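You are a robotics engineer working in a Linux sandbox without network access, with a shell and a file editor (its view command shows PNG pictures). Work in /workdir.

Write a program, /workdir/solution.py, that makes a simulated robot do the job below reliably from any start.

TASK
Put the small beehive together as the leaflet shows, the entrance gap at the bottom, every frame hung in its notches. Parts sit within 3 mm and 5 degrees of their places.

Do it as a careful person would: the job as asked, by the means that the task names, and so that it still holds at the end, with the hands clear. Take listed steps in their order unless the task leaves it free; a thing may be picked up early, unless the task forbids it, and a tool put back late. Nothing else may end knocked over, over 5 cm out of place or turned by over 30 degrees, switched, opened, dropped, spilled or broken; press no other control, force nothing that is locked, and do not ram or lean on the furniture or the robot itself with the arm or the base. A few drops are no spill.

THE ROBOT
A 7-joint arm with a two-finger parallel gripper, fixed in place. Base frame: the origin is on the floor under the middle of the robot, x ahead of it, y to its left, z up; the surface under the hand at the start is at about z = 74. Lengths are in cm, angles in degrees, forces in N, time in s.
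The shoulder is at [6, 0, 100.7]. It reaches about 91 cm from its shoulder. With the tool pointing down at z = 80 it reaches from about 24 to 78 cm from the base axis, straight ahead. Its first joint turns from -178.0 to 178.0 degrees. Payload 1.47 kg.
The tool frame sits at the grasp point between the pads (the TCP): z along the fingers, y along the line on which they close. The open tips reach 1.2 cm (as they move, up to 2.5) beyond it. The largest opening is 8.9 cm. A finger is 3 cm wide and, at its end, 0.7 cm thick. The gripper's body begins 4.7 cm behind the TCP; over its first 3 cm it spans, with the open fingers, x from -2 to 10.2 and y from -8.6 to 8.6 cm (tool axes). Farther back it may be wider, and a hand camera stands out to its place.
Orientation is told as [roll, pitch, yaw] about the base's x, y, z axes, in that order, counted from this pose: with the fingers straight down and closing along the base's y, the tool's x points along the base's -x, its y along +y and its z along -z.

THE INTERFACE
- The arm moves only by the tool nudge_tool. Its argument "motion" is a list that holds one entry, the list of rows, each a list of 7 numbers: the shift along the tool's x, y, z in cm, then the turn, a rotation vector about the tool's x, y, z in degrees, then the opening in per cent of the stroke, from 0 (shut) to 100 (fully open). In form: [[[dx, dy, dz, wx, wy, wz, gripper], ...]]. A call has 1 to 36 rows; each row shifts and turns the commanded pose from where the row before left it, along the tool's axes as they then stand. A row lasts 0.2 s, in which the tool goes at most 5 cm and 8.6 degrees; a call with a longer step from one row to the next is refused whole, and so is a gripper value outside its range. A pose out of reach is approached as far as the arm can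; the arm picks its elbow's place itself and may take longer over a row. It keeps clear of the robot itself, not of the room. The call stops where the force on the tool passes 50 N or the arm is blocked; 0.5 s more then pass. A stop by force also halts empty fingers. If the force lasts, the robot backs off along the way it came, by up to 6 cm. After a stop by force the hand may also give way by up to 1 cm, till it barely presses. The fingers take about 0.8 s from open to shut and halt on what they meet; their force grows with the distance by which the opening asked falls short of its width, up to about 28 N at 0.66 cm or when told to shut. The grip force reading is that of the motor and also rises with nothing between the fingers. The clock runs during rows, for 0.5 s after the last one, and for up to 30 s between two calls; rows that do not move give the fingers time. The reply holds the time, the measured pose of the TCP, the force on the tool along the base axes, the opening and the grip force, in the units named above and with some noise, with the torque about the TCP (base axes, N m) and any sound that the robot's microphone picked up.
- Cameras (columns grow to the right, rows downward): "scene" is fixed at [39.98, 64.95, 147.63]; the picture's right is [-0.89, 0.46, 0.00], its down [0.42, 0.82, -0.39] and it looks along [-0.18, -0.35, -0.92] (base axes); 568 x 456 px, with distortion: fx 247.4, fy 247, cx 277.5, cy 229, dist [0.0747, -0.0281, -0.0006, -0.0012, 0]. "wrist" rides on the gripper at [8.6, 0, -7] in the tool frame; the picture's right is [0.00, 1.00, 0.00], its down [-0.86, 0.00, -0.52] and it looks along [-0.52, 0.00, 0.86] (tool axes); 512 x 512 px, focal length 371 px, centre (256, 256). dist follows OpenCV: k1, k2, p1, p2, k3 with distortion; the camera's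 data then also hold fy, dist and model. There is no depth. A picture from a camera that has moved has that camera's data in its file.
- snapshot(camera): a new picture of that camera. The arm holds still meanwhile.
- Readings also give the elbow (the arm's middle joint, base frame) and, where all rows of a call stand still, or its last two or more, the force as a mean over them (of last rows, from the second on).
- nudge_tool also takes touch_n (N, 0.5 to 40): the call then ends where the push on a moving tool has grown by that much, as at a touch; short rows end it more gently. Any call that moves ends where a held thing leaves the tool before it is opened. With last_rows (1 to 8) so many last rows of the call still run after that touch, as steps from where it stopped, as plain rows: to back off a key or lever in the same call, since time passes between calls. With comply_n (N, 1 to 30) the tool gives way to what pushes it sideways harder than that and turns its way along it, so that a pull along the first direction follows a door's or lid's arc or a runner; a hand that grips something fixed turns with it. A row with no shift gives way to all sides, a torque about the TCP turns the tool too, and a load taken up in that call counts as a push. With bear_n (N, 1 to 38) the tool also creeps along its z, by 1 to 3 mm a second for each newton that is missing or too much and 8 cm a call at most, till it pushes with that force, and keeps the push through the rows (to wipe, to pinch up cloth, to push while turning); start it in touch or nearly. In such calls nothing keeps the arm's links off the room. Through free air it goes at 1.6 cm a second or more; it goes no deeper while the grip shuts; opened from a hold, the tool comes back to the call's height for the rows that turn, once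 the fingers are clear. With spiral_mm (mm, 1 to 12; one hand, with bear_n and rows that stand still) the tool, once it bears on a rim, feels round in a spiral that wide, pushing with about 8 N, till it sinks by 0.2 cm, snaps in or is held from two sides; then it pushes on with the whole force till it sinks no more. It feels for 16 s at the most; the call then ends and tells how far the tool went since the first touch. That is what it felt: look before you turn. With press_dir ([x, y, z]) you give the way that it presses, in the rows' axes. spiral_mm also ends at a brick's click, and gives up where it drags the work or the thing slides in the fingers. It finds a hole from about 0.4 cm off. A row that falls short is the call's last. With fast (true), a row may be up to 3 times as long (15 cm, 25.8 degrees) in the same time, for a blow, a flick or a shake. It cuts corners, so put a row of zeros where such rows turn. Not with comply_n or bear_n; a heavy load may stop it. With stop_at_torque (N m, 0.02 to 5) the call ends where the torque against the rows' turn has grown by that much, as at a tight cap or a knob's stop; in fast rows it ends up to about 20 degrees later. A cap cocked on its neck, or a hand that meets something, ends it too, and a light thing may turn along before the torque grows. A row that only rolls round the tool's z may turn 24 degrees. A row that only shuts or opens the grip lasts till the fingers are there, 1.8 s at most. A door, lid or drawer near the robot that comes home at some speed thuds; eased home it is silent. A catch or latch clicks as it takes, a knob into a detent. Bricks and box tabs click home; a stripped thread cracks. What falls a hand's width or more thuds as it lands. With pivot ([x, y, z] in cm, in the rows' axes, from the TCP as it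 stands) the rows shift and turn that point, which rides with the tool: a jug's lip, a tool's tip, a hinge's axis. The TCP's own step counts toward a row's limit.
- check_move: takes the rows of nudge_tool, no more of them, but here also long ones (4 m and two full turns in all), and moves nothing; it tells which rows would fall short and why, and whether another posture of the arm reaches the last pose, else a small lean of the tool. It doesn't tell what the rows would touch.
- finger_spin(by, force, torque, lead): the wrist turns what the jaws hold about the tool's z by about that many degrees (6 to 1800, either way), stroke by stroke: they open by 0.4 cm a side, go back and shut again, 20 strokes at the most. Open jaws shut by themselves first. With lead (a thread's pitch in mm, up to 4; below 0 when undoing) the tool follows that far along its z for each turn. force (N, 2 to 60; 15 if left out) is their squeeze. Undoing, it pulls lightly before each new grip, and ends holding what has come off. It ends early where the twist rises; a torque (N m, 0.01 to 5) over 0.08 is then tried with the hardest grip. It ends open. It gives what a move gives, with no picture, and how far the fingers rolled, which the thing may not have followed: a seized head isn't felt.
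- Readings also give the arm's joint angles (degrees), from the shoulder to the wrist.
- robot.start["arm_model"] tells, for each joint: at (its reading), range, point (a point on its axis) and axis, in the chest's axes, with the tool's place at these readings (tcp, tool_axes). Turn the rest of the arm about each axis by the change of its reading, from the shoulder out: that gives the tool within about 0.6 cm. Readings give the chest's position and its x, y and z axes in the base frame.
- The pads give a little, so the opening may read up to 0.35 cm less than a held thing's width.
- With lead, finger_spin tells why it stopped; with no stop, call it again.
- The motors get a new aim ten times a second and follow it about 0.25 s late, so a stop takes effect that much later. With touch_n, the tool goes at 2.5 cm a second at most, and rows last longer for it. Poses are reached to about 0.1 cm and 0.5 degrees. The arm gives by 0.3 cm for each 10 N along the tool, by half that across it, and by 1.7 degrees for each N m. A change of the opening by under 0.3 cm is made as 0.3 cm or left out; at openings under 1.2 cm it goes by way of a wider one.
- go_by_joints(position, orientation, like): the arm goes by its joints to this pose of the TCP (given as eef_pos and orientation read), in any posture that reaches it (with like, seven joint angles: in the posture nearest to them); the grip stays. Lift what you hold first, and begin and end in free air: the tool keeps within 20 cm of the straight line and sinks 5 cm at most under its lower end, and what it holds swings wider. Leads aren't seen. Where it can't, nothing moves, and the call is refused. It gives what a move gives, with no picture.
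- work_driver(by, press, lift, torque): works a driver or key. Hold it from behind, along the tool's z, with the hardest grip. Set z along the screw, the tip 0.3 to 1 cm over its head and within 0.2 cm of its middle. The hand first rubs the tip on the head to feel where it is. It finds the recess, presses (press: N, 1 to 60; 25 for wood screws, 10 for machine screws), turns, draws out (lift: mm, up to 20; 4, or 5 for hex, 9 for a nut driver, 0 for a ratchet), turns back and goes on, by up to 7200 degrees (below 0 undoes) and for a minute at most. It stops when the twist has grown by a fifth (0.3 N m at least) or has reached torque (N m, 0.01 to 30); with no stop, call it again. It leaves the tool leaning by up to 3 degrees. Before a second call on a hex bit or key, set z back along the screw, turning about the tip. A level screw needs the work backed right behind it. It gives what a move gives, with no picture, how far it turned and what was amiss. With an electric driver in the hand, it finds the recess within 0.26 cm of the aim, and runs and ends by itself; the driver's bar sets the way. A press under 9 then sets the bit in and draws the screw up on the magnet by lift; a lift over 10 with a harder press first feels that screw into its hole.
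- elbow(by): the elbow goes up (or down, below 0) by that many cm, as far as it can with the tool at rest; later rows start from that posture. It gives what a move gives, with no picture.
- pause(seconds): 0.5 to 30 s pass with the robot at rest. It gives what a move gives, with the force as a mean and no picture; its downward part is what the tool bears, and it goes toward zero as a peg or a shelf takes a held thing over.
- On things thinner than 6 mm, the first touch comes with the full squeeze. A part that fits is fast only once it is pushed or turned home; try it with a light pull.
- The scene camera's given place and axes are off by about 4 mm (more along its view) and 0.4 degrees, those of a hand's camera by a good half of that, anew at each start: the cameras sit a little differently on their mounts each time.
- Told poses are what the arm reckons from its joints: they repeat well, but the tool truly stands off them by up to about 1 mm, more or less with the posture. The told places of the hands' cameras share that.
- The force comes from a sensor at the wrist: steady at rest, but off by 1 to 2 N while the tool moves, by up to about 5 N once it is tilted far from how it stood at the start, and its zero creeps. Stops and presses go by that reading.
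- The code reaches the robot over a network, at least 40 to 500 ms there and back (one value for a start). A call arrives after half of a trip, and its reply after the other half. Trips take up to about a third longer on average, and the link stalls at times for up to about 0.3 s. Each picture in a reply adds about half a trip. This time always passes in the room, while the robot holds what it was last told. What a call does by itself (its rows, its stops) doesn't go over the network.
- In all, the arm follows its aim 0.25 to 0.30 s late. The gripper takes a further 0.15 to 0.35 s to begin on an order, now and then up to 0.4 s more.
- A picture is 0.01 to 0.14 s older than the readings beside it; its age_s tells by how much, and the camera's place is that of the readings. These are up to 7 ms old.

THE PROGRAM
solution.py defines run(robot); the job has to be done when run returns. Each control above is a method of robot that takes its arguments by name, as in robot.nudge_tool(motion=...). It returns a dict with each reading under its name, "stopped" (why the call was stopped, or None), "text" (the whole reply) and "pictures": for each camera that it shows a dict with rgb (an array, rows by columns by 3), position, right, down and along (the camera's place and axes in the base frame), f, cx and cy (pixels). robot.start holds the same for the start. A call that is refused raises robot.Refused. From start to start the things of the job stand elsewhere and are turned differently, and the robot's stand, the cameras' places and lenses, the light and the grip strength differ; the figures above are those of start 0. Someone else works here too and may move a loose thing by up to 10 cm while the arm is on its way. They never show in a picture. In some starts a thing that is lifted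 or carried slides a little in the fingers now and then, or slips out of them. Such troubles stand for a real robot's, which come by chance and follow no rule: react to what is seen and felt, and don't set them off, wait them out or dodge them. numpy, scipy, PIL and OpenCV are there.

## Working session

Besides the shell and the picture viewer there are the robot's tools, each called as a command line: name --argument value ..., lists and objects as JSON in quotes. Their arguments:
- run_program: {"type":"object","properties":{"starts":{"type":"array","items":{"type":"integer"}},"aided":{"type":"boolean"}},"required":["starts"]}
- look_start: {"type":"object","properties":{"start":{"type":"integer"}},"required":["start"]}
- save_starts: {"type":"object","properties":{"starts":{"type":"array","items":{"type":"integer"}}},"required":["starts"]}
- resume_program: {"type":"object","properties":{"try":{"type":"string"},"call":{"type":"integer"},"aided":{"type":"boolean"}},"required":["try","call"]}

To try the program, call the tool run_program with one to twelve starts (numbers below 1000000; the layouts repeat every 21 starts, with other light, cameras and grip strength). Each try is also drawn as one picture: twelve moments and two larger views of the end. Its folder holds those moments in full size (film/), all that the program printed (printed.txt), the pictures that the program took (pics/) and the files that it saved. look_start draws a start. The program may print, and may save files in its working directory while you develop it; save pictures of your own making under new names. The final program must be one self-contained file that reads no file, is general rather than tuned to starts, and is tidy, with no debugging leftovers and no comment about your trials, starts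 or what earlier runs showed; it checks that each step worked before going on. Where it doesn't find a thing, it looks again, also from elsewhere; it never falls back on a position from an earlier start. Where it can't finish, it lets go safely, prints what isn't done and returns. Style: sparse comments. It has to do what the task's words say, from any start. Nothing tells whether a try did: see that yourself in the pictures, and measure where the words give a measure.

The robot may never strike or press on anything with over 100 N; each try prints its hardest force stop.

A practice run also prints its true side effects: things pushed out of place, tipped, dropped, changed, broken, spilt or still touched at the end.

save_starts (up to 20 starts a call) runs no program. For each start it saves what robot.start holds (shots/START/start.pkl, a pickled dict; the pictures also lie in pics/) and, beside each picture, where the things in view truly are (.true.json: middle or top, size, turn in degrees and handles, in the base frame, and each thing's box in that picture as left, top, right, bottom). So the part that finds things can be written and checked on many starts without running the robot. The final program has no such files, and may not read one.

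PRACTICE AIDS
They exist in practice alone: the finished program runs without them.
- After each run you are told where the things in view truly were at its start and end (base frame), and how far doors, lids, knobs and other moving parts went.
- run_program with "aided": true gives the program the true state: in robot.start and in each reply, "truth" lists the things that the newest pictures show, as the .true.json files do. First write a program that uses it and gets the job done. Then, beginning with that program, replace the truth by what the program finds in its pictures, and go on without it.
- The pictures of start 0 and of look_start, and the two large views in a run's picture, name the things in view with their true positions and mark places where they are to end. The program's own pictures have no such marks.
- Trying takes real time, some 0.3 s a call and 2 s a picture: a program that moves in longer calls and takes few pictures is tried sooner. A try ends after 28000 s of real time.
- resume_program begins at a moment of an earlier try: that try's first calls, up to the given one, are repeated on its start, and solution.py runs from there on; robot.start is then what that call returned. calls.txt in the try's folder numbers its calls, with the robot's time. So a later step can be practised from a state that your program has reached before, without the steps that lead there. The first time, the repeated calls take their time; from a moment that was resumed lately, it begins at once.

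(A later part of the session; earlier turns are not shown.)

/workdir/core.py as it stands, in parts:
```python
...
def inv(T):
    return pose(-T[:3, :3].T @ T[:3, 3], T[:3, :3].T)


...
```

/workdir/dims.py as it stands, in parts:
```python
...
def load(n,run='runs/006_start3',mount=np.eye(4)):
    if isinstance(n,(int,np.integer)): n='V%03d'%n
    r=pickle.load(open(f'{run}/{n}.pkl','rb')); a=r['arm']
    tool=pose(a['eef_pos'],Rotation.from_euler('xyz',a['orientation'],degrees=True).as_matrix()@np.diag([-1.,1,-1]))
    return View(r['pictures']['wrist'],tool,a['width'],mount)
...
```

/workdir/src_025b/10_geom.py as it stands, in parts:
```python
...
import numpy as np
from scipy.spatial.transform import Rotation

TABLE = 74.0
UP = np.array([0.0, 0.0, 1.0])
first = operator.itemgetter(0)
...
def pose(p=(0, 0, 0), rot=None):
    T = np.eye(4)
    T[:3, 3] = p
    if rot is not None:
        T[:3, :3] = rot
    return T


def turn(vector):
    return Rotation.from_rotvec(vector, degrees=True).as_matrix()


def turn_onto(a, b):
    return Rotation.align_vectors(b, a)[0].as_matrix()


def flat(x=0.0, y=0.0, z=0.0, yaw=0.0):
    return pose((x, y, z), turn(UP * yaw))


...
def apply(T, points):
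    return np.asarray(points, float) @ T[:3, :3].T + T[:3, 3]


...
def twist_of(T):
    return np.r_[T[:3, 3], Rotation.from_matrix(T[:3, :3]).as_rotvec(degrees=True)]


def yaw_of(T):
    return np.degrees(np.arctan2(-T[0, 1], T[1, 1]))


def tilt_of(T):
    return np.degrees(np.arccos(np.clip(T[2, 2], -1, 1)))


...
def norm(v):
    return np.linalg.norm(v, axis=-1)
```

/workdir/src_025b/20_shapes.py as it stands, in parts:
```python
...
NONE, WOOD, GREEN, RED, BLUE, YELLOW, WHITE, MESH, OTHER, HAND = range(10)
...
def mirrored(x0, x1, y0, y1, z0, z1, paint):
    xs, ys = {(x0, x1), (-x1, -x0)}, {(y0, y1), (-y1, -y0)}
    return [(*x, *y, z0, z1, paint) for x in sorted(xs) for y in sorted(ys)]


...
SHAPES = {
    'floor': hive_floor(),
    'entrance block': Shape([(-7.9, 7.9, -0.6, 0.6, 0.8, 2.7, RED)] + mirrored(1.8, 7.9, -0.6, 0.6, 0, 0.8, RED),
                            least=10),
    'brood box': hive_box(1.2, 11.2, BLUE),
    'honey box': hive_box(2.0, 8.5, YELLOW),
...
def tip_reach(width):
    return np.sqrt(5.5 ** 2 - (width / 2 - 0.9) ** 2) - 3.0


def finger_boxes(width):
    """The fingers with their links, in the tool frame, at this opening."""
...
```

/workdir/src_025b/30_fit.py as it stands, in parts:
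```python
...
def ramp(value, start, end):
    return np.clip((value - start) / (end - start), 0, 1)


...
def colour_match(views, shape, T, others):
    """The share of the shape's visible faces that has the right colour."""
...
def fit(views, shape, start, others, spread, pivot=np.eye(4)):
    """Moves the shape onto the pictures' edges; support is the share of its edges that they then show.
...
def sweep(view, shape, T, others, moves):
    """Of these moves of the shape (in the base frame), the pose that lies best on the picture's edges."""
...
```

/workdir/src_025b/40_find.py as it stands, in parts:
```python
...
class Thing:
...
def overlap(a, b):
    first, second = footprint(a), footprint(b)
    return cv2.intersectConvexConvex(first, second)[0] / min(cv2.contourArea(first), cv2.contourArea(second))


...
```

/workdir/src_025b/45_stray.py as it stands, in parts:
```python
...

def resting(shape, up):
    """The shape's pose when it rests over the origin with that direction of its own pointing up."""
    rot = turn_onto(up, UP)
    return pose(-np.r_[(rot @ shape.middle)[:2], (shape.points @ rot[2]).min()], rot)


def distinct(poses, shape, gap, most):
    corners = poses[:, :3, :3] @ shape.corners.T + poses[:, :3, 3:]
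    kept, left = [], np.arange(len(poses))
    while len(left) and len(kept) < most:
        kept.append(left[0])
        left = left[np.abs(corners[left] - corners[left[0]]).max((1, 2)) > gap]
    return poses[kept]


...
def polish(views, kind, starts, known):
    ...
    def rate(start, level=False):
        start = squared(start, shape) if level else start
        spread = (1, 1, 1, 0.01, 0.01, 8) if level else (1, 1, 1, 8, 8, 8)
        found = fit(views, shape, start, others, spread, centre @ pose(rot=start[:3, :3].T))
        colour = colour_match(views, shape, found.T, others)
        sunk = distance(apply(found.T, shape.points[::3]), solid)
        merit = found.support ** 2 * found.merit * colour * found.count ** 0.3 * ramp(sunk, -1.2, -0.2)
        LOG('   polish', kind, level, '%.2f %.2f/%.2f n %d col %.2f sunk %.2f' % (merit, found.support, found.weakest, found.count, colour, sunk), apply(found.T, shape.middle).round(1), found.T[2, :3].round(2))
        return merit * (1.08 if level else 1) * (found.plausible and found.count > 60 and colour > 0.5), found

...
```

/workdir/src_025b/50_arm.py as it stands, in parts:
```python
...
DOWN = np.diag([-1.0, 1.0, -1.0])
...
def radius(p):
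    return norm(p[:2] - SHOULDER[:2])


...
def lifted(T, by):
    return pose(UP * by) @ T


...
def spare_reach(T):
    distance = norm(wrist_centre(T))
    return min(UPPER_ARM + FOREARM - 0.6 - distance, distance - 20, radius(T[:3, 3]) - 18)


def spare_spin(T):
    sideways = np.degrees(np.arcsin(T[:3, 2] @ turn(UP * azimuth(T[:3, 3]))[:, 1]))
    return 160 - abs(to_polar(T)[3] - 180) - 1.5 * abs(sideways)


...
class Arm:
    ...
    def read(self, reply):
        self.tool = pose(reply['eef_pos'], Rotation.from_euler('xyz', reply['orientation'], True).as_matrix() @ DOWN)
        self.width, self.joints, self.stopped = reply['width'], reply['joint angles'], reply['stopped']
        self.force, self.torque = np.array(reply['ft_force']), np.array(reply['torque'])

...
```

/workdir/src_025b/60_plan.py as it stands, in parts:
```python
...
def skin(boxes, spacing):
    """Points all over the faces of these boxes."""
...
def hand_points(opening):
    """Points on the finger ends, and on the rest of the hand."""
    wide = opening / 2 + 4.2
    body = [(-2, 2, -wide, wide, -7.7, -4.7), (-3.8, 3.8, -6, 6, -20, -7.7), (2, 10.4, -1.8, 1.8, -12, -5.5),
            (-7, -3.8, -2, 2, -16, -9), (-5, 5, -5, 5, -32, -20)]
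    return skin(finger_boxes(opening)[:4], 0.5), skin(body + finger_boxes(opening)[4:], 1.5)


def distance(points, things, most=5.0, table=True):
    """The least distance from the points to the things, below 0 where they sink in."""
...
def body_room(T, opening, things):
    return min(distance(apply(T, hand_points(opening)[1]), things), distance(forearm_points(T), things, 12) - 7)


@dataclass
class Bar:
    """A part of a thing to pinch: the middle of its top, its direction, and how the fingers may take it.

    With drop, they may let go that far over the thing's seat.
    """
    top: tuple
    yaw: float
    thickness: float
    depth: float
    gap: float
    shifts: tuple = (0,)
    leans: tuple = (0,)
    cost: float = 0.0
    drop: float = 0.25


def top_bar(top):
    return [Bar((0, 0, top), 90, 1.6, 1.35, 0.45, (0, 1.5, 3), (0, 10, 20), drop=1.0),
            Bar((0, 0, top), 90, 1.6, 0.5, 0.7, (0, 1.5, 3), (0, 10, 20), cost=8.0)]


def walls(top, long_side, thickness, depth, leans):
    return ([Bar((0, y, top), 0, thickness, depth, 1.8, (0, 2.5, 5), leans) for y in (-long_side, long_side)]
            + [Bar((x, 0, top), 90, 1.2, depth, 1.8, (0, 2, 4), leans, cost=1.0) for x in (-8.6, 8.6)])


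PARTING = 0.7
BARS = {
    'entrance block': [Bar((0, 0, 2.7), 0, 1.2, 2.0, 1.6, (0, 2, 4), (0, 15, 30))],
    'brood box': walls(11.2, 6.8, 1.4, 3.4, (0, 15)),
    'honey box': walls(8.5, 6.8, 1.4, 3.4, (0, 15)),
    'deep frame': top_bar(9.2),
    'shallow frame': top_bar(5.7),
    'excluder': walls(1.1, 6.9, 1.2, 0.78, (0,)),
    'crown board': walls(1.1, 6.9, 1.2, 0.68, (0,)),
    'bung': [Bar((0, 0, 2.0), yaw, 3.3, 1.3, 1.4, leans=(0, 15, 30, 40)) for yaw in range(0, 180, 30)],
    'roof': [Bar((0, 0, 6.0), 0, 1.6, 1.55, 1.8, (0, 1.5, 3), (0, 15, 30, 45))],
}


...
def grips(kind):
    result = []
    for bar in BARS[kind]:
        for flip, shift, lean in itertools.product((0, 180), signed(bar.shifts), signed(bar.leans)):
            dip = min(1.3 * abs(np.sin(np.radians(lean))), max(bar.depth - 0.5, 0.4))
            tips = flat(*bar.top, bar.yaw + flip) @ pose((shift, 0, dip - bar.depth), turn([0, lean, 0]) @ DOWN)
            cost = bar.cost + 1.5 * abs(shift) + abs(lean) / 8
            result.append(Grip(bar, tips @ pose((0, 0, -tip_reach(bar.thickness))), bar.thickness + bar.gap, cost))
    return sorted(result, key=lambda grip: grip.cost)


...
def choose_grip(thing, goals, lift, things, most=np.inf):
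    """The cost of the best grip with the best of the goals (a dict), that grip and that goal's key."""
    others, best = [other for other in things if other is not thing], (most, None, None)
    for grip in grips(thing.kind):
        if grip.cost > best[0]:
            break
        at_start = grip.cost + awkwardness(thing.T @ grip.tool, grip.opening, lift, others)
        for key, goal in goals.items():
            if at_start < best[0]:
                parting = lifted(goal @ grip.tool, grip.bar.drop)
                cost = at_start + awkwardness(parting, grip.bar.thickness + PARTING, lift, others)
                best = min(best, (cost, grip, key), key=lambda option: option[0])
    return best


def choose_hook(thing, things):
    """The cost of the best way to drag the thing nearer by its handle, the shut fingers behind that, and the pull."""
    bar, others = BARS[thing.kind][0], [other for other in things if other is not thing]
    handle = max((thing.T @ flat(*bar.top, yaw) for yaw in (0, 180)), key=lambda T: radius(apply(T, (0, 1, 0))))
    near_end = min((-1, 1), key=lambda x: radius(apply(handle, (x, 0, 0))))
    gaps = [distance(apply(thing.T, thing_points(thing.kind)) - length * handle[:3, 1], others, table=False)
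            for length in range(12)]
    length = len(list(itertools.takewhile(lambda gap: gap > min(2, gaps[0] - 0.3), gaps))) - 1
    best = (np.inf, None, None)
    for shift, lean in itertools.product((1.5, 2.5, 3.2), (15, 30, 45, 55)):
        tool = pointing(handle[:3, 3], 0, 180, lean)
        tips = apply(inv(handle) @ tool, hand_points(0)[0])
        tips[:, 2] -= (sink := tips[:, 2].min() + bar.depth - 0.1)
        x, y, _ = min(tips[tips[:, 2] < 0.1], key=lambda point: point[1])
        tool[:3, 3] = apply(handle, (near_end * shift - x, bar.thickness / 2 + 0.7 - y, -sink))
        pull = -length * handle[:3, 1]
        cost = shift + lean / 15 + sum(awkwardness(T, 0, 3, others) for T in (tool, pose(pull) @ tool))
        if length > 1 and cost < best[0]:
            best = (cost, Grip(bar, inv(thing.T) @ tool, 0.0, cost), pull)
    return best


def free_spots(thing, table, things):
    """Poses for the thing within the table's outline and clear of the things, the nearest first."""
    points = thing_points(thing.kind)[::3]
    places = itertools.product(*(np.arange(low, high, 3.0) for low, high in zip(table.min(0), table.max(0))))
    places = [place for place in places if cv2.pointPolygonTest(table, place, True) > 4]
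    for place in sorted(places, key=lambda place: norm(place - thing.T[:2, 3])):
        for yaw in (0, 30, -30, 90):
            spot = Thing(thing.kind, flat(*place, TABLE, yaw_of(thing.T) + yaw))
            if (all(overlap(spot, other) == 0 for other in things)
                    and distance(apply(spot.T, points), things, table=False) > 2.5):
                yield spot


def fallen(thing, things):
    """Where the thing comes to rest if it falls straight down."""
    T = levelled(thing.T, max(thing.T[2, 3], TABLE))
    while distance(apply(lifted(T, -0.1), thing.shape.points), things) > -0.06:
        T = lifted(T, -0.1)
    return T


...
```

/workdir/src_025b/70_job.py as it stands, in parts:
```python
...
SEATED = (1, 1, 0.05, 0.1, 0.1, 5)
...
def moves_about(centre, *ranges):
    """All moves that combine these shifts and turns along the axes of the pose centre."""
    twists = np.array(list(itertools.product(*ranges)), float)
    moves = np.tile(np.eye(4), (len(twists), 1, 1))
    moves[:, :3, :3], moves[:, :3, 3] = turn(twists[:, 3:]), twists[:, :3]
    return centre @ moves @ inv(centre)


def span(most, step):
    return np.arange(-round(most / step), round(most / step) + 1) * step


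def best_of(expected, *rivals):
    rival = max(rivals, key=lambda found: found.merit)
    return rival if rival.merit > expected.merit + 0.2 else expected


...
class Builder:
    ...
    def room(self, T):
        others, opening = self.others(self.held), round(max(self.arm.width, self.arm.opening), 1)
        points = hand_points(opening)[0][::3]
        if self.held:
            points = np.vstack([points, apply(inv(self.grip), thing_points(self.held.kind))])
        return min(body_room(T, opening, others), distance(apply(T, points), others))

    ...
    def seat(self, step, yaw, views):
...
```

```bash
cd /workdir && python - <<'EOF'
import re
s=open('src/60_plan.py').read()
a=s.index('@dataclass\nclass Bar:'); b=s.index('def choose_hook')
new='''@dataclass
class Bar:
    """A part of a thing to pinch, and how the fingers may take it.

    The pose top is the middle of the rim over which they come: x along it, y across. With drop, they may let go
    that far over the thing's seat.
    """
    top: np.ndarray
    thickness: float
    depth: float
    gap: float
    shifts: tuple = (0,)
    leans: tuple = (0,)
    cost: float = 0.0
    drop: float = 0.25


def top_bar(top):
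    return [Bar(flat(0, 0, top, 90), 1.6, 1.35, 0.45, (0, 1.5, 3), (0, 10, 20), drop=1.0),
            Bar(flat(0, 0, top, 90), 1.6, 0.55, 0.7, (0, 1.5, 3), (0, 10, 20), cost=8.0)]


def walls(top, long_side, thickness, depth, leans, cost=0.0):
    return ([Bar(flat(0, y, top), thickness, depth, 1.8, (0, 2.5, 5), leans, cost) for y in (-long_side, long_side)]
            + [Bar(flat(x, 0, top, 90), 1.2, depth, 1.8, (0, 2, 4), leans, cost + 1) for x in (-8.6, 8.6)])


def all_round(across, *bounds):
    """The bars at all four rims of the mirrored boxes with these bounds, pinched across this axis."""
    for box in mirrored(*bounds, NONE):
        low, high, y = np.array(box[0:6:2]), np.array(box[1:6:2]), np.eye(3)[across]
        for z, depth in itertools.product((side * np.roll(y, k) for k in (1, 2) for side in (-1, 1)), (0.7, 1.05, 2)):
            top = pose((low + high + z * (high - low)) / 2, np.column_stack([np.cross(y, z), y, z]))
            end = max(abs(top[:3, 0] @ (high - low)) / 2 - 1.2, 0)
            yield Bar(top, y @ (high - low), depth, 2.0, (0, end / 2, end), ANY_LEAN, 8 + 4 / depth)


def frame_rims(top):
    return [*all_round(0, -0.8, 0.8, -6.75, 6.75, top - 0.7, top), *all_round(0, -0.5, 0.5, -5.7, 5.7, 0, top - 0.7),
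            *all_round(2, -0.8, 0.8, 6.1, 6.75, top - 0.7, top)]


PARTING = 0.7
ANY_LEAN = (0, 15, 30, 45, 60)
BARS = {
    'entrance block': [Bar(flat(z=2.7), 1.2, 2.0, 1.6, (0, 2, 4), (0, 15, 30))],
    'brood box': walls(11.2, 6.8, 1.4, 3.4, (0, 15)),
    'honey box': walls(8.5, 6.8, 1.4, 3.4, (0, 15)),
    'deep frame': top_bar(9.2),
    'shallow frame': top_bar(5.7),
    'excluder': walls(1.1, 6.9, 1.2, 0.78, (0,)),
    'crown board': walls(1.1, 6.9, 1.2, 0.68, (0,)),
    'bung': [Bar(flat(z=2, yaw=yaw), 3.3, 1.3, 1.4, leans=(0, 15, 30, 40)) for yaw in range(0, 180, 30)],
    'roof': [Bar(flat(z=6), 1.6, 1.6, 1.8, (0, 1.5, 3), (0, 15, 30, 45))],
}
# Further bars, only for setting a fallen thing up again.
SPARE_BARS = {
    'entrance block': [*all_round(1, -7.9, 7.9, -0.6, 0.6, 0, 2.7), *all_round(2, 1.8, 7.9, -0.6, 0.6, 0, 2.7)],
    'brood box': walls(11.2, 6.8, 1.4, 4.0, (30, 45, 60), 8),
    'honey box': walls(8.5, 6.8, 1.4, 4.0, (30, 45, 60), 8),
    'deep frame': frame_rims(9.2),
    'shallow frame': frame_rims(5.7),
    'bung': [Bar(flat(yaw=yaw) @ top, 3.3, 1.35, 1.4, (0, 0.3, 0.6), ANY_LEAN, 8)
             for yaw in range(0, 180, 30) for top in (flat(z=2), pose(0.4 * UP, DOWN))],
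}
# The ways up in which a thing can stand; the hand turns it from each of these groups to the one before.
X_UP, Y_UP = [(1, 0, 0), (-1, 0, 0)], [(0, 1, 0), (0, -1, 0)]
STANCES = {
    'entrance block': [[UP], X_UP, Y_UP],
    'deep frame': [[UP], Y_UP, X_UP],
    'shallow frame': [[UP], Y_UP, X_UP],
    'bung': [[UP], [turn(UP * yaw)[:, 0] for yaw in range(0, 360, 30)]],
}


@dataclass
class Grip:
    """The tool's pose in the thing's frame, and the opening with which it comes."""
    bar: Bar
    tool: np.ndarray
    opening: float
    cost: float

    @property
    def firm(self):
        return tilt_of(self.tool @ pose(rot=DOWN)) < 25 and self.bar.cost < 5


def signed(values):
    return sorted({sign * value for value in values for sign in (-1, 1)})


def grips_on(bar):
    for flip, shift, lean in itertools.product((0, 180), signed(bar.shifts), signed(bar.leans)):
        corner = 1.5 * np.sin(np.radians(lean))
        tips = bar.top @ flat(yaw=flip) @ pose((shift - corner, 0, abs(corner) - bar.depth), turn([0, lean, 0]) @ DOWN)
        cost = bar.cost + (1.5 if bar.cost < 8.1 else 0.2) * abs(shift) + abs(lean) / 8
        yield Grip(bar, tips @ pose((0, 0, -tip_reach(bar.thickness))), bar.thickness + bar.gap, cost)


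@functools.cache
def grips(kind, spare=False):
    def fits(grip):
        fingers, body = (apply(grip.tool, part) for part in hand_points(grip.bar.thickness + 0.1))
        return all(distance(part, [Thing(kind, np.eye(4))], table=False) > gap for part, gap in ((fingers, 0), (body, 0.3)))

    return ([grip for bar in BARS[kind] for grip in grips_on(bar)]
            + [grip for bar in SPARE_BARS.get(kind, []) * spare for grip in grips_on(bar) if fits(grip)])


@functools.cache
def thing_points(kind):
    shape = SHAPES[kind]
    return skin([np.column_stack([shape.low, shape.high]).ravel()], 1.5)


def steep(T):
    return T[2, 2] < -0.44 and abs(T[2, 1]) < 0.77


def awkwardness(T, opening, lift, things):
    """What it costs to have the tool at T and straight above it; infinite where that can't be done."""
    if not steep(T) or (spin := spare_spin(T)) < 0 or (reach := min(spare_reach(T), spare_reach(lifted(T, lift)))) < 0:
        return np.inf
    if (tips := distance(apply(T, hand_points(opening)[0]), things)) < 0.03 or (body := body_room(T, opening, things)) < 0.4:
        return np.inf
    return (2 * ramp(reach, 2.5, 0) + 2 * ramp(spin, 25, 0) + ramp(spin, 160, 0)
            + ramp(tips, 0.4, 0) + 8 * ramp(body, 2.5, 0.4) + 6 * abs(T[2, 1]))


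def ways_to_take(thing, lift, others, spare=False, most=np.inf):
    """The grips with which the thing can be taken where it lies, with their costs, the cheapest first."""
    rated = [(grip.cost + awkwardness(thing.T @ grip.tool, grip.opening, lift, others), grip)
             for grip in grips(thing.kind, spare) if grip.cost < most]
    return sorted((way for way in rated if way[0] < most), key=first)


def best_move(ways, goals, lift, others, most=np.inf):
    """The cost of the best of these ways with the best of the goals (a dict), its grip and that goal's key."""
    best = (most, None, None)
    for (cost, grip), (key, goal) in itertools.product(ways, goals.items()):
        if cost < best[0]:
            parting = lifted(goal @ grip.tool, grip.bar.drop if grip.bar.drop > 0.5 else 0.05)
            cost += awkwardness(parting, grip.bar.thickness + PARTING, lift, others)
            best = min(best, (cost, grip, key), key=first)
    return best


def choose_grip(thing, goals, lift, things, spare=False, most=np.inf):
    others = [other for other in things if other is not thing]
    return best_move(ways_to_take(thing, lift, others, spare, most), goals, lift, others, most)


def way_out(thing, grip):
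    """The shift, square to the line on which the fingers close, that takes them off the thing."""
    tool = thing.T @ grip.tool
    way, tips = UP - tool[2, 1] * tool[:3, 1], apply(tool, hand_points(0)[0])
    shift = way / norm(way) * (grip.bar.depth + 0.6)
    while distance(tips + shift, [thing], table=False) < 0.3:
        shift += 0.3 * way
    return shift


'''
s=s[:a]+new+s[b:]
s=s.replace("handle = max((thing.T @ flat(*bar.top, yaw) for yaw in (0, 180))","handle = max((thing.T @ bar.top @ flat(yaw=yaw) for yaw in (0, 180))")
s=s.replace("tips[:, 2] -= (sink := tips[:, 2].min() + bar.depth - 0.1)","tips[:, 2] -= (sink := tips[:, 2].min() + bar.depth - 0.15)")
a=s.index('def free_spots'); b=s.index('def fallen')
new='''def choose_shove(thing, things):
    """The shift along the table that leaves a hemmed-in thing the most room."""
    others, points = [other for other in things if other is not thing], apply(thing.T, thing.shape.points[::2])
    rated = []
    for angle in range(0, 360, 20):
        way = turn(UP * angle)[:, 0]
        gaps = [distance(points + length * way + 0.2 * UP, others, table=False) for length in range(7)]
        inward = radius(thing.T[:3, 3]) - radius(thing.T[:3, 3] + way)
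        rated.append((gaps[-1] + 0.3 * inward + 10 * min(np.min(gaps) - gaps[0], 0), 6 * way))
    return max(rated, key=first)[1]


def free_spots(thing, rests, table, things):
    """The thing in these rests within the table's outline and clear of the things, the nearest places first."""
    points, middle = thing_points(thing.kind)[::3], apply(thing.T, thing.shape.middle)[:2]
    places = itertools.product(*(np.arange(low, high, 3.0) for low, high in zip(table.min(0), table.max(0))))
    places = [place for place in places if cv2.pointPolygonTest(table, place, True) > 4]
    yaws = (0, 30, -30, 90) if tilt_of(thing.T) < 30 else range(0, 360, 45)
    for place in sorted(places, key=lambda place: norm(place - middle)):
        for yaw, rest in itertools.product(yaws, rests):
            spot = Thing(thing.kind, flat(*place, TABLE, yaw_of(thing.T) + yaw) @ rest)
            if (all(overlap(spot, other) == 0 for other in things)
                    and distance(apply(spot.T, points), things, table=False) > 2.5):
                yield spot


def better_spots(thing, table, others, later, handy):
    """Poses to which one move takes the thing: upright and handy, or else one turn nearer to upright."""
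    shape, fallen_over = thing.shape, tilt_of(thing.T) > 30
    stances = [[resting(shape, up) for up in ups] for ups in STANCES.get(thing.kind, [[UP]])]
    ways = ways_to_take(thing, CLEARANCE, others, tilt_of(thing.T) > 10)

    def leads_on(spot, number):
        if number == 0:
            return handy(spot)
        place = apply(spot.T, shape.middle)[:2]
        goals = [flat(*place, TABLE, yaw) @ rest for yaw in range(0, 360, 90) for rest in stances[number - 1]]
        return choose_grip(spot, dict(enumerate(goals)), CLEARANCE, others, True, 24)[1]

    for number, rests in enumerate(stances if fallen_over else stances[:1]):
        rests = [rest for rest in rests if any(steep(rest @ grip.tool) for _, grip in ways)]
        spots = itertools.islice(free_spots(thing, rests, table, others + later), 400)
        spots = (spot.T for spot in spots if best_move(ways, {0: spot.T}, CLEARANCE, others)[1] and leads_on(spot, number))
        if spots := dict(enumerate(itertools.islice(spots, 10))):
            return spots
    return {}


'''
s=s[:a]+new+s[b:]
s=s.replace("PARTING = 0.7\n","PARTING = 0.7\nCLEARANCE = 4.5\n")
open('src/60_plan.py','w').write(s)

s=open('src/45_stray.py').read()
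old=s[s.index('def resting'):s.index('def distinct')]
new='''def resting(shape, up):
    """The shape's pose when it rests over the origin with about that direction of its own pointing up."""
    faces = ConvexHull(shape.points - shape.middle).equations
    rot = turn_onto(-faces[(faces[:, :3] @ up / faces[:, 3]).argmax(), :3], UP)
    return pose(-np.r_[(rot @ shape.middle)[:2], (shape.points @ rot[2]).min()], rot)


'''
s=s.replace(old,new)
open('src/45_stray.py','w').write(s)
s=open('src/10_geom.py').read()
s=s.replace("from scipy.spatial.transform import Rotation","from scipy.spatial import ConvexHull\nfrom scipy.spatial.transform import Rotation")
open('src/10_geom.py','w').write(s)
EOF
./build.sh; python - <<'EOF'
from dims import *
import time
for k in ('entrance block','deep frame','shallow frame','bung','brood box','roof','excluder'):
    t=time.time(); n=len(grips(k,True)); print(k,len(grips(k)),n,'%.1f'%(time.time()-t))
    for ups in STANCES.get(k,[[UP]]):
        for up in ups[:3]: r=resting(SHAPES[k],up); print('   ',np.round(up,2),r[2].round(3),r[:2,3].round(2))
EOF
```

```text
entrance block 50 1980 0.8
    [0. 0. 1.] [ 0.  0.  1. -0.] [-0. -0.]
    [1 0 0] [1.  0.  0.  7.9] [ 1.35 -0.  ]
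    [-1  0  0] [-1.   0.   0.   7.9] [-1.35 -0.  ]
    [0 1 0] [0.  1.  0.  0.6] [-0.    1.35]
    [ 0 -1  0] [-0.  -1.   0.   0.6] [-0.   -1.35]
deep frame 100 1158 0.9
    [0. 0. 1.] [ 0.  0.  1. -0.] [-0. -0.]
    [0 1 0] [0.    0.992 0.123 5.657] [-0.    4.57]
    [ 0 -1  0] [-0.    -0.992  0.123  5.657] [-0.   -4.57]
    [1 0 0] [0.999 0.    0.035 0.5  ] [ 4.6 -0. ]
    [-1  0  0] [-0.999  0.     0.035  0.5  ] [-4.6 -0. ]
shallow frame 100 1202 0.9
    [0. 0. 1.] [ 0.  0.  1. -0.] [-0. -0.]
    [0 1 0] [0.    0.979 0.206 5.578] [-0.    2.79]
    [ 0 -1  0] [-0.    -0.979  0.206  5.578] [-0.   -2.79]
    [1 0 0] [0.998 0.    0.06  0.499] [ 2.84 -0.  ]
    [-1  0  0] [-0.998  0.     0.06   0.499] [-2.84 -0.  ]
bung 84 444 0.2
    [0. 0. 1.] [ 0.  0.  1. -0.] [-0. -0.]
    [1. 0. 0.] [ 0.999 -0.032 -0.     1.649] [ 0.93 -0.03]
    [0.87 0.5  0.  ] [0.855 0.518 0.    1.649] [0.8  0.48]
    [0.5  0.87 0.  ] [ 0.491  0.871 -0.     1.649] [0.46 0.81]
brood box 120 120 0.5
    [0. 0. 1.] [ 0.  0.  1. -0.] [-0. -0.]
roof 70 70 0.0
    [0. 0. 1.] [ 0.  0.  1. -0.] [-0. -0.]
excluder 40 40 0.0
    [0. 0. 1.] [ 0.  0.  1. -0.] [-0. -0.]
```

```bash
cd /workdir && python - <<'EOF'
s=open('src/60_plan.py').read()
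s=s.replace("cost = bar.cost + (1.5 if bar.cost < 8.1 else 0.2) * abs(shift) + abs(lean) / 8","cost = bar.cost + 1.5 * abs(shift) + abs(lean) / 8")
s=s.replace("lifted(goal @ grip.tool, grip.bar.drop if grip.bar.drop > 0.5 else 0.05)","lifted(goal @ grip.tool, grip.bar.drop)")
s=s.replace("ANY_LEAN, 8 + 4 / depth)","ANY_LEAN, 8 + 4 / depth, drop=0)").replace("(0, 0.3, 0.6), ANY_LEAN, 8)","(0, 0.3, 0.6), ANY_LEAN, 8, drop=0)")
old=s[s.index("    def fits(grip):"):s.index("@functools.cache\ndef thing_points")]
new='''    result = [grip for bar in BARS[kind] for grip in grips_on(bar)]
    for bar in SPARE_BARS.get(kind, []) if spare else []:
        hand = skin([*finger_boxes(bar.thickness + 0.1), (-2, 10.4, 0, 0, -9, -4.2)], 0.6)
        result += [grip for grip in grips_on(bar)
                   if distance(apply(grip.tool, hand), [Thing(kind, np.eye(4))], 0.1, table=False) > 0]
    return result


'''
s=s.replace(old,new).replace("CLEARANCE, others, True, 24)","CLEARANCE, others, True, 28)")
open('src/60_plan.py','w').write(s)
EOF
./build.sh; cat > t23.py <<'EOF'
from ov import *
import glob,collections
st=collections.defaultdict(list)
for run in sorted(glob.glob('runs/025_*')):
    for f in fits(run):
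        if f['what']!='measure': continue
        v=load(f['n'],run,f['mount']); sh=SHAPES[f['kind']]; T=f['before']; others=[(SHAPES[k],t) for k,t in f['others']]
        if tilt_of(T)>0.7: continue
        a=fit([v],sh,T,others,SEATED); b=a
        if a.count>=25 and not a.sound:
            moves=moves_about(T, span(1.2, 0.12), span(1.2, 0.12), [0], [0], [0], span(8, 1))
            b=best_of(a,fit([v],sh,sweep(v,sh,T,others,moves),others,SEATED))
        st[f['kind']].append(b.sound)
        if not b.sound: print(run[5:],f['n'],f['kind'],'%.2f/%.2f'%(a.support,a.weakest),'%.2f/%.2f'%(b.support,b.weakest),b.count,'col %.2f'%colour_match([v],sh,b.T,others),twist_of(inv(T)@b.T)[[0,1,5]].round(2),'z %.1f'%T[2,3],'held' if v.fingers.high[1]<5.2 else '')
print({k:(len(v),len(v)-sum(v)) for k,v in st.items()})
EOF
time python t23.py
```

```text
025_start21 21 entrance block 0.16/0.13 0.31/0.32 105 col 0.01 [ 0.9   1.1  -6.18] z 78.0 held
025_start22 25 floor 0.71/0.87 0.71/0.87 73 col 0.59 [-0.02  0.01  0.13] z 74.0 held
025_start22 43 deep frame 0.90/0.33 0.90/0.33 100 col 1.00 [-0.04 -0.05 -0.4 ] z 74.6 held
025_start22 63 excluder 0.83/0.42 0.83/0.42 64 col 0.55 [-0.01  0.04 -0.44] z 88.0 held
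025_start22 79 honey box 0.63/0.56 0.63/0.56 216 col 0.76 [-0.03  0.03 -0.12] z 87.1 held
025_start22 84 honey box 0.69/0.57 0.69/0.57 223 col 0.81 [-0.02  0.01 -0.05] z 87.1 held
025_start22 89 honey box 0.68/0.39 0.68/0.39 114 col 0.82 [-0.02  0.02  0.08] z 87.1 held
025_start22 98 bung 0.73/0.51 0.73/0.51 100 col 0.98 [0.02 0.06 0.  ] z 74.0 
025_start23 41 brood box 0.78/0.55 0.78/0.55 236 col 0.60 [ 0.03 -0.    0.02] z 76.8 held
025_start23 61 honey box 0.06/0.04 0.44/0.40 332 col 0.33 [-0.72  0.84  1.32] z 74.0 held
025_start24 31 floor 0.32/0.20 0.32/0.20 51 col 0.58 [-0.11 -0.19  1.32] z 74.0 
025_start24 40 floor 0.16/0.11 0.16/0.11 47 col 0.55 [ 0.03  0.19 -1.92] z 74.0 
025_start25 98 bung 0.74/0.53 0.74/0.53 97 col 0.96 [ 0.03  0.07 -0.  ] z 74.0 
025_start25 105 bung 0.69/0.70 0.69/0.70 131 col 0.96 [ 0.01 -0.01  0.  ] z 95.9 held
025_start25 114 crown board 0.41/0.19 0.71/0.61 272 col 0.93 [ 0.41 -0.07 -0.36] z 95.6 held
025_start25 117 honey box 0.91/0.33 0.91/0.33 45 col 0.47 [-0.16 -0.01  0.08] z 87.1 
025_start25 141 honey box 0.00/0.00 0.00/0.00 0 col 0.22 [0. 0. 0.] z 87.1 
025_start25 141 crown board 0.00/0.00 0.00/0.00 0 col 0.00 [0. 0. 0.] z 95.6 
025_start25 164 honey box 0.00/0.00 0.00/0.00 0 col 0.00 [0. 0. 0.] z 87.1 
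025_start25 164 crown board 0.00/0.00 0.00/0.00 0 col 0.00 [0. 0. 0.] z 95.6 
025_start25 168 honey box 0.00/0.00 0.00/0.00 0 col 0.00 [0. 0. 0.] z 87.1 
025_start25 168 crown board 0.00/0.00 0.00/0.00 0 col 0.00 [0. 0. 0.] z 95.6 
025_start25 169 roof 0.69/0.55 0.69/0.55 247 col 0.97 [ 0.   -0.03 -0.03] z 95.2 held
025_start25 172 honey box 0.00/0.00 0.00/0.00 0 col 0.00 [0. 0. 0.] z 87.1 
025_start25 172 crown board 0.00/0.00 0.00/0.00 0 col 0.00 [0. 0. 0.] z 95.6 
025_start25 173 roof 0.69/0.36 0.69/0.36 220 col 0.96 [ 0.03 -0.01  0.02] z 95.2 held
025_start25 176 honey box 0.00/0.00 0.00/0.00 0 col 0.00 [0. 0. 0.] z 87.1 
025_start25 176 crown board 0.00/0.00 0.00/0.00 0 col 0.00 [0. 0. 0.] z 95.6 
025_start25 177 roof 0.68/0.32 0.68/0.32 219 col 0.96 [ 0.06 -0.01 -0.07] z 95.2 held
025_start25 180 honey box 0.00/0.00 0.00/0.00 0 col 0.00 [0. 0. 0.] z 87.1 
025_start25 180 crown board 0.00/0.00 0.00/0.00 0 col 0.00 [0. 0. 0.] z 95.6 
025_start25 181 roof 0.68/0.32 0.68/0.32 222 col 0.96 [ 0.02  0.02 -0.02] z 95.2 held
025_start25 184 honey box 0.00/0.00 0.00/0.00 0 col 0.00 [0. 0. 0.] z 87.1 
025_start25 184 crown board 0.00/0.00 0.00/0.00 0 col 0.00 [0. 0. 0.] z 95.6 
025_start25 185 roof 0.67/0.32 0.67/0.32 218 col 0.97 [ 0.04 -0.02 -0.04] z 95.2 held
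025_start25 188 honey box 0.00/0.00 0.00/0.00 0 col 0.00 [0. 0. 0.] z 87.1 
025_start25 188 crown board 0.00/0.00 0.00/0.00 0 col 0.00 [0. 0. 0.] z 95.6 
025_start25 189 roof 0.68/0.32 0.68/0.32 219 col 0.96 [ 0.01  0.01 -0.  ] z 95.2 held
025_start27 27 brood box 0.11/0.08 0.11/0.08 501 col 0.18 [-0.02  0.01  0.02] z 78.0 held
025_start27 78 honey box 0.72/0.63 0.72/0.63 201 col 0.85 [-0.04 -0.    0.16] z 87.1 held
025_start27 110 crown board 0.58/0.47 0.58/0.47 257 col 0.97 [-0.02  0.03 -0.01] z 95.6 held
025_start29 46 brood box 0.77/0.53 0.77/0.53 247 col 0.71 [ 0.03 -0.04 -0.05] z 76.8 held
025_start29 79 honey box 0.71/0.60 0.71/0.60 208 col 0.72 [-0.03  0.02 -0.07] z 87.1 held
025_start30 26 brood box 0.07/0.07 0.07/0.07 525 col 0.10 [-0.08  0.    0.74] z 74.0 held
025_start32 21 entrance block 0.14/0.11 0.44/0.38 101 col 0.00 [-0.15  1.06  5.25] z 78.0 held
025_start32 55 deep frame 0.94/0.54 0.94/0.54 100 col 1.00 [ 0.03 -0.09  0.73] z 74.6 held
025_start32 63 brood box 0.66/0.56 0.66/0.56 139 col 0.75 [0.05 0.04 0.01] z 76.8 held
025_start32 81 brood box 0.00/0.00 0.00/0.00 0 col 0.00 [0. 0. 0.] z 76.8 
025_start32 81 excluder 0.00/0.00 0.00/0.00 0 col 0.84 [0. 0. 0.] z 88.0 
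025_start32 84 brood box 0.00/0.00 0.00/0.00 0 col 0.00 [0. 0. 0.] z 76.8 
025_start32 87 brood box 0.00/0.00 0.00/0.00 0 col 0.00 [0. 0. 0.] z 76.8 
025_start32 90 brood box 0.00/0.00 0.00/0.00 0 col 0.00 [0. 0. 0.] z 76.8 
025_start32 93 brood box 0.00/0.00 0.00/0.00 0 col 0.00 [0. 0. 0.] z 76.8 
025_start32 96 brood box 0.00/0.00 0.00/0.00 0 col 0.15 [0. 0. 0.] z 76.8 
025_start32 99 brood box 0.00/0.00 0.00/0.00 0 col 0.00 [0. 0. 0.] z 76.8 
025_start32 102 brood box 0.00/0.00 0.00/0.00 0 col 0.00 [0. 0. 0.] z 76.8 
025_start32 105 brood box 0.00/0.00 0.00/0.00 0 col 0.11 [0. 0. 0.] z 76.8 
025_start32 108 brood box 0.00/0.00 0.00/0.00 0 col 0.00 [0. 0. 0.] z 76.8 
025_start33 100 bung 0.03/0.02 0.03/0.02 128 col 0.00 [ 0.05 -0.07  0.  ] z 73.9 
025_start35 28 floor 0.79/0.37 0.79/0.37 78 col 0.85 [-0.02 -0.15  0.21] z 74.0 held
{'entrance block': (26, np.int64(2)), 'floor': (63, np.int64(4)), 'brood box': (161, np.int64(15)), 'deep frame': (55, np.int64(2)), 'excluder': (45, np.int64(2)), 'honey box': (135, np.int64(15)), 'shallow frame': (58, np.int64(0)), 'crown board': (60, np.int64(10)), 'bung': (12, np.int64(4)), 'roof': (36, np.int64(6))}
real	0m57.822s
user	0m56.088s
sys	0m1.335s
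```

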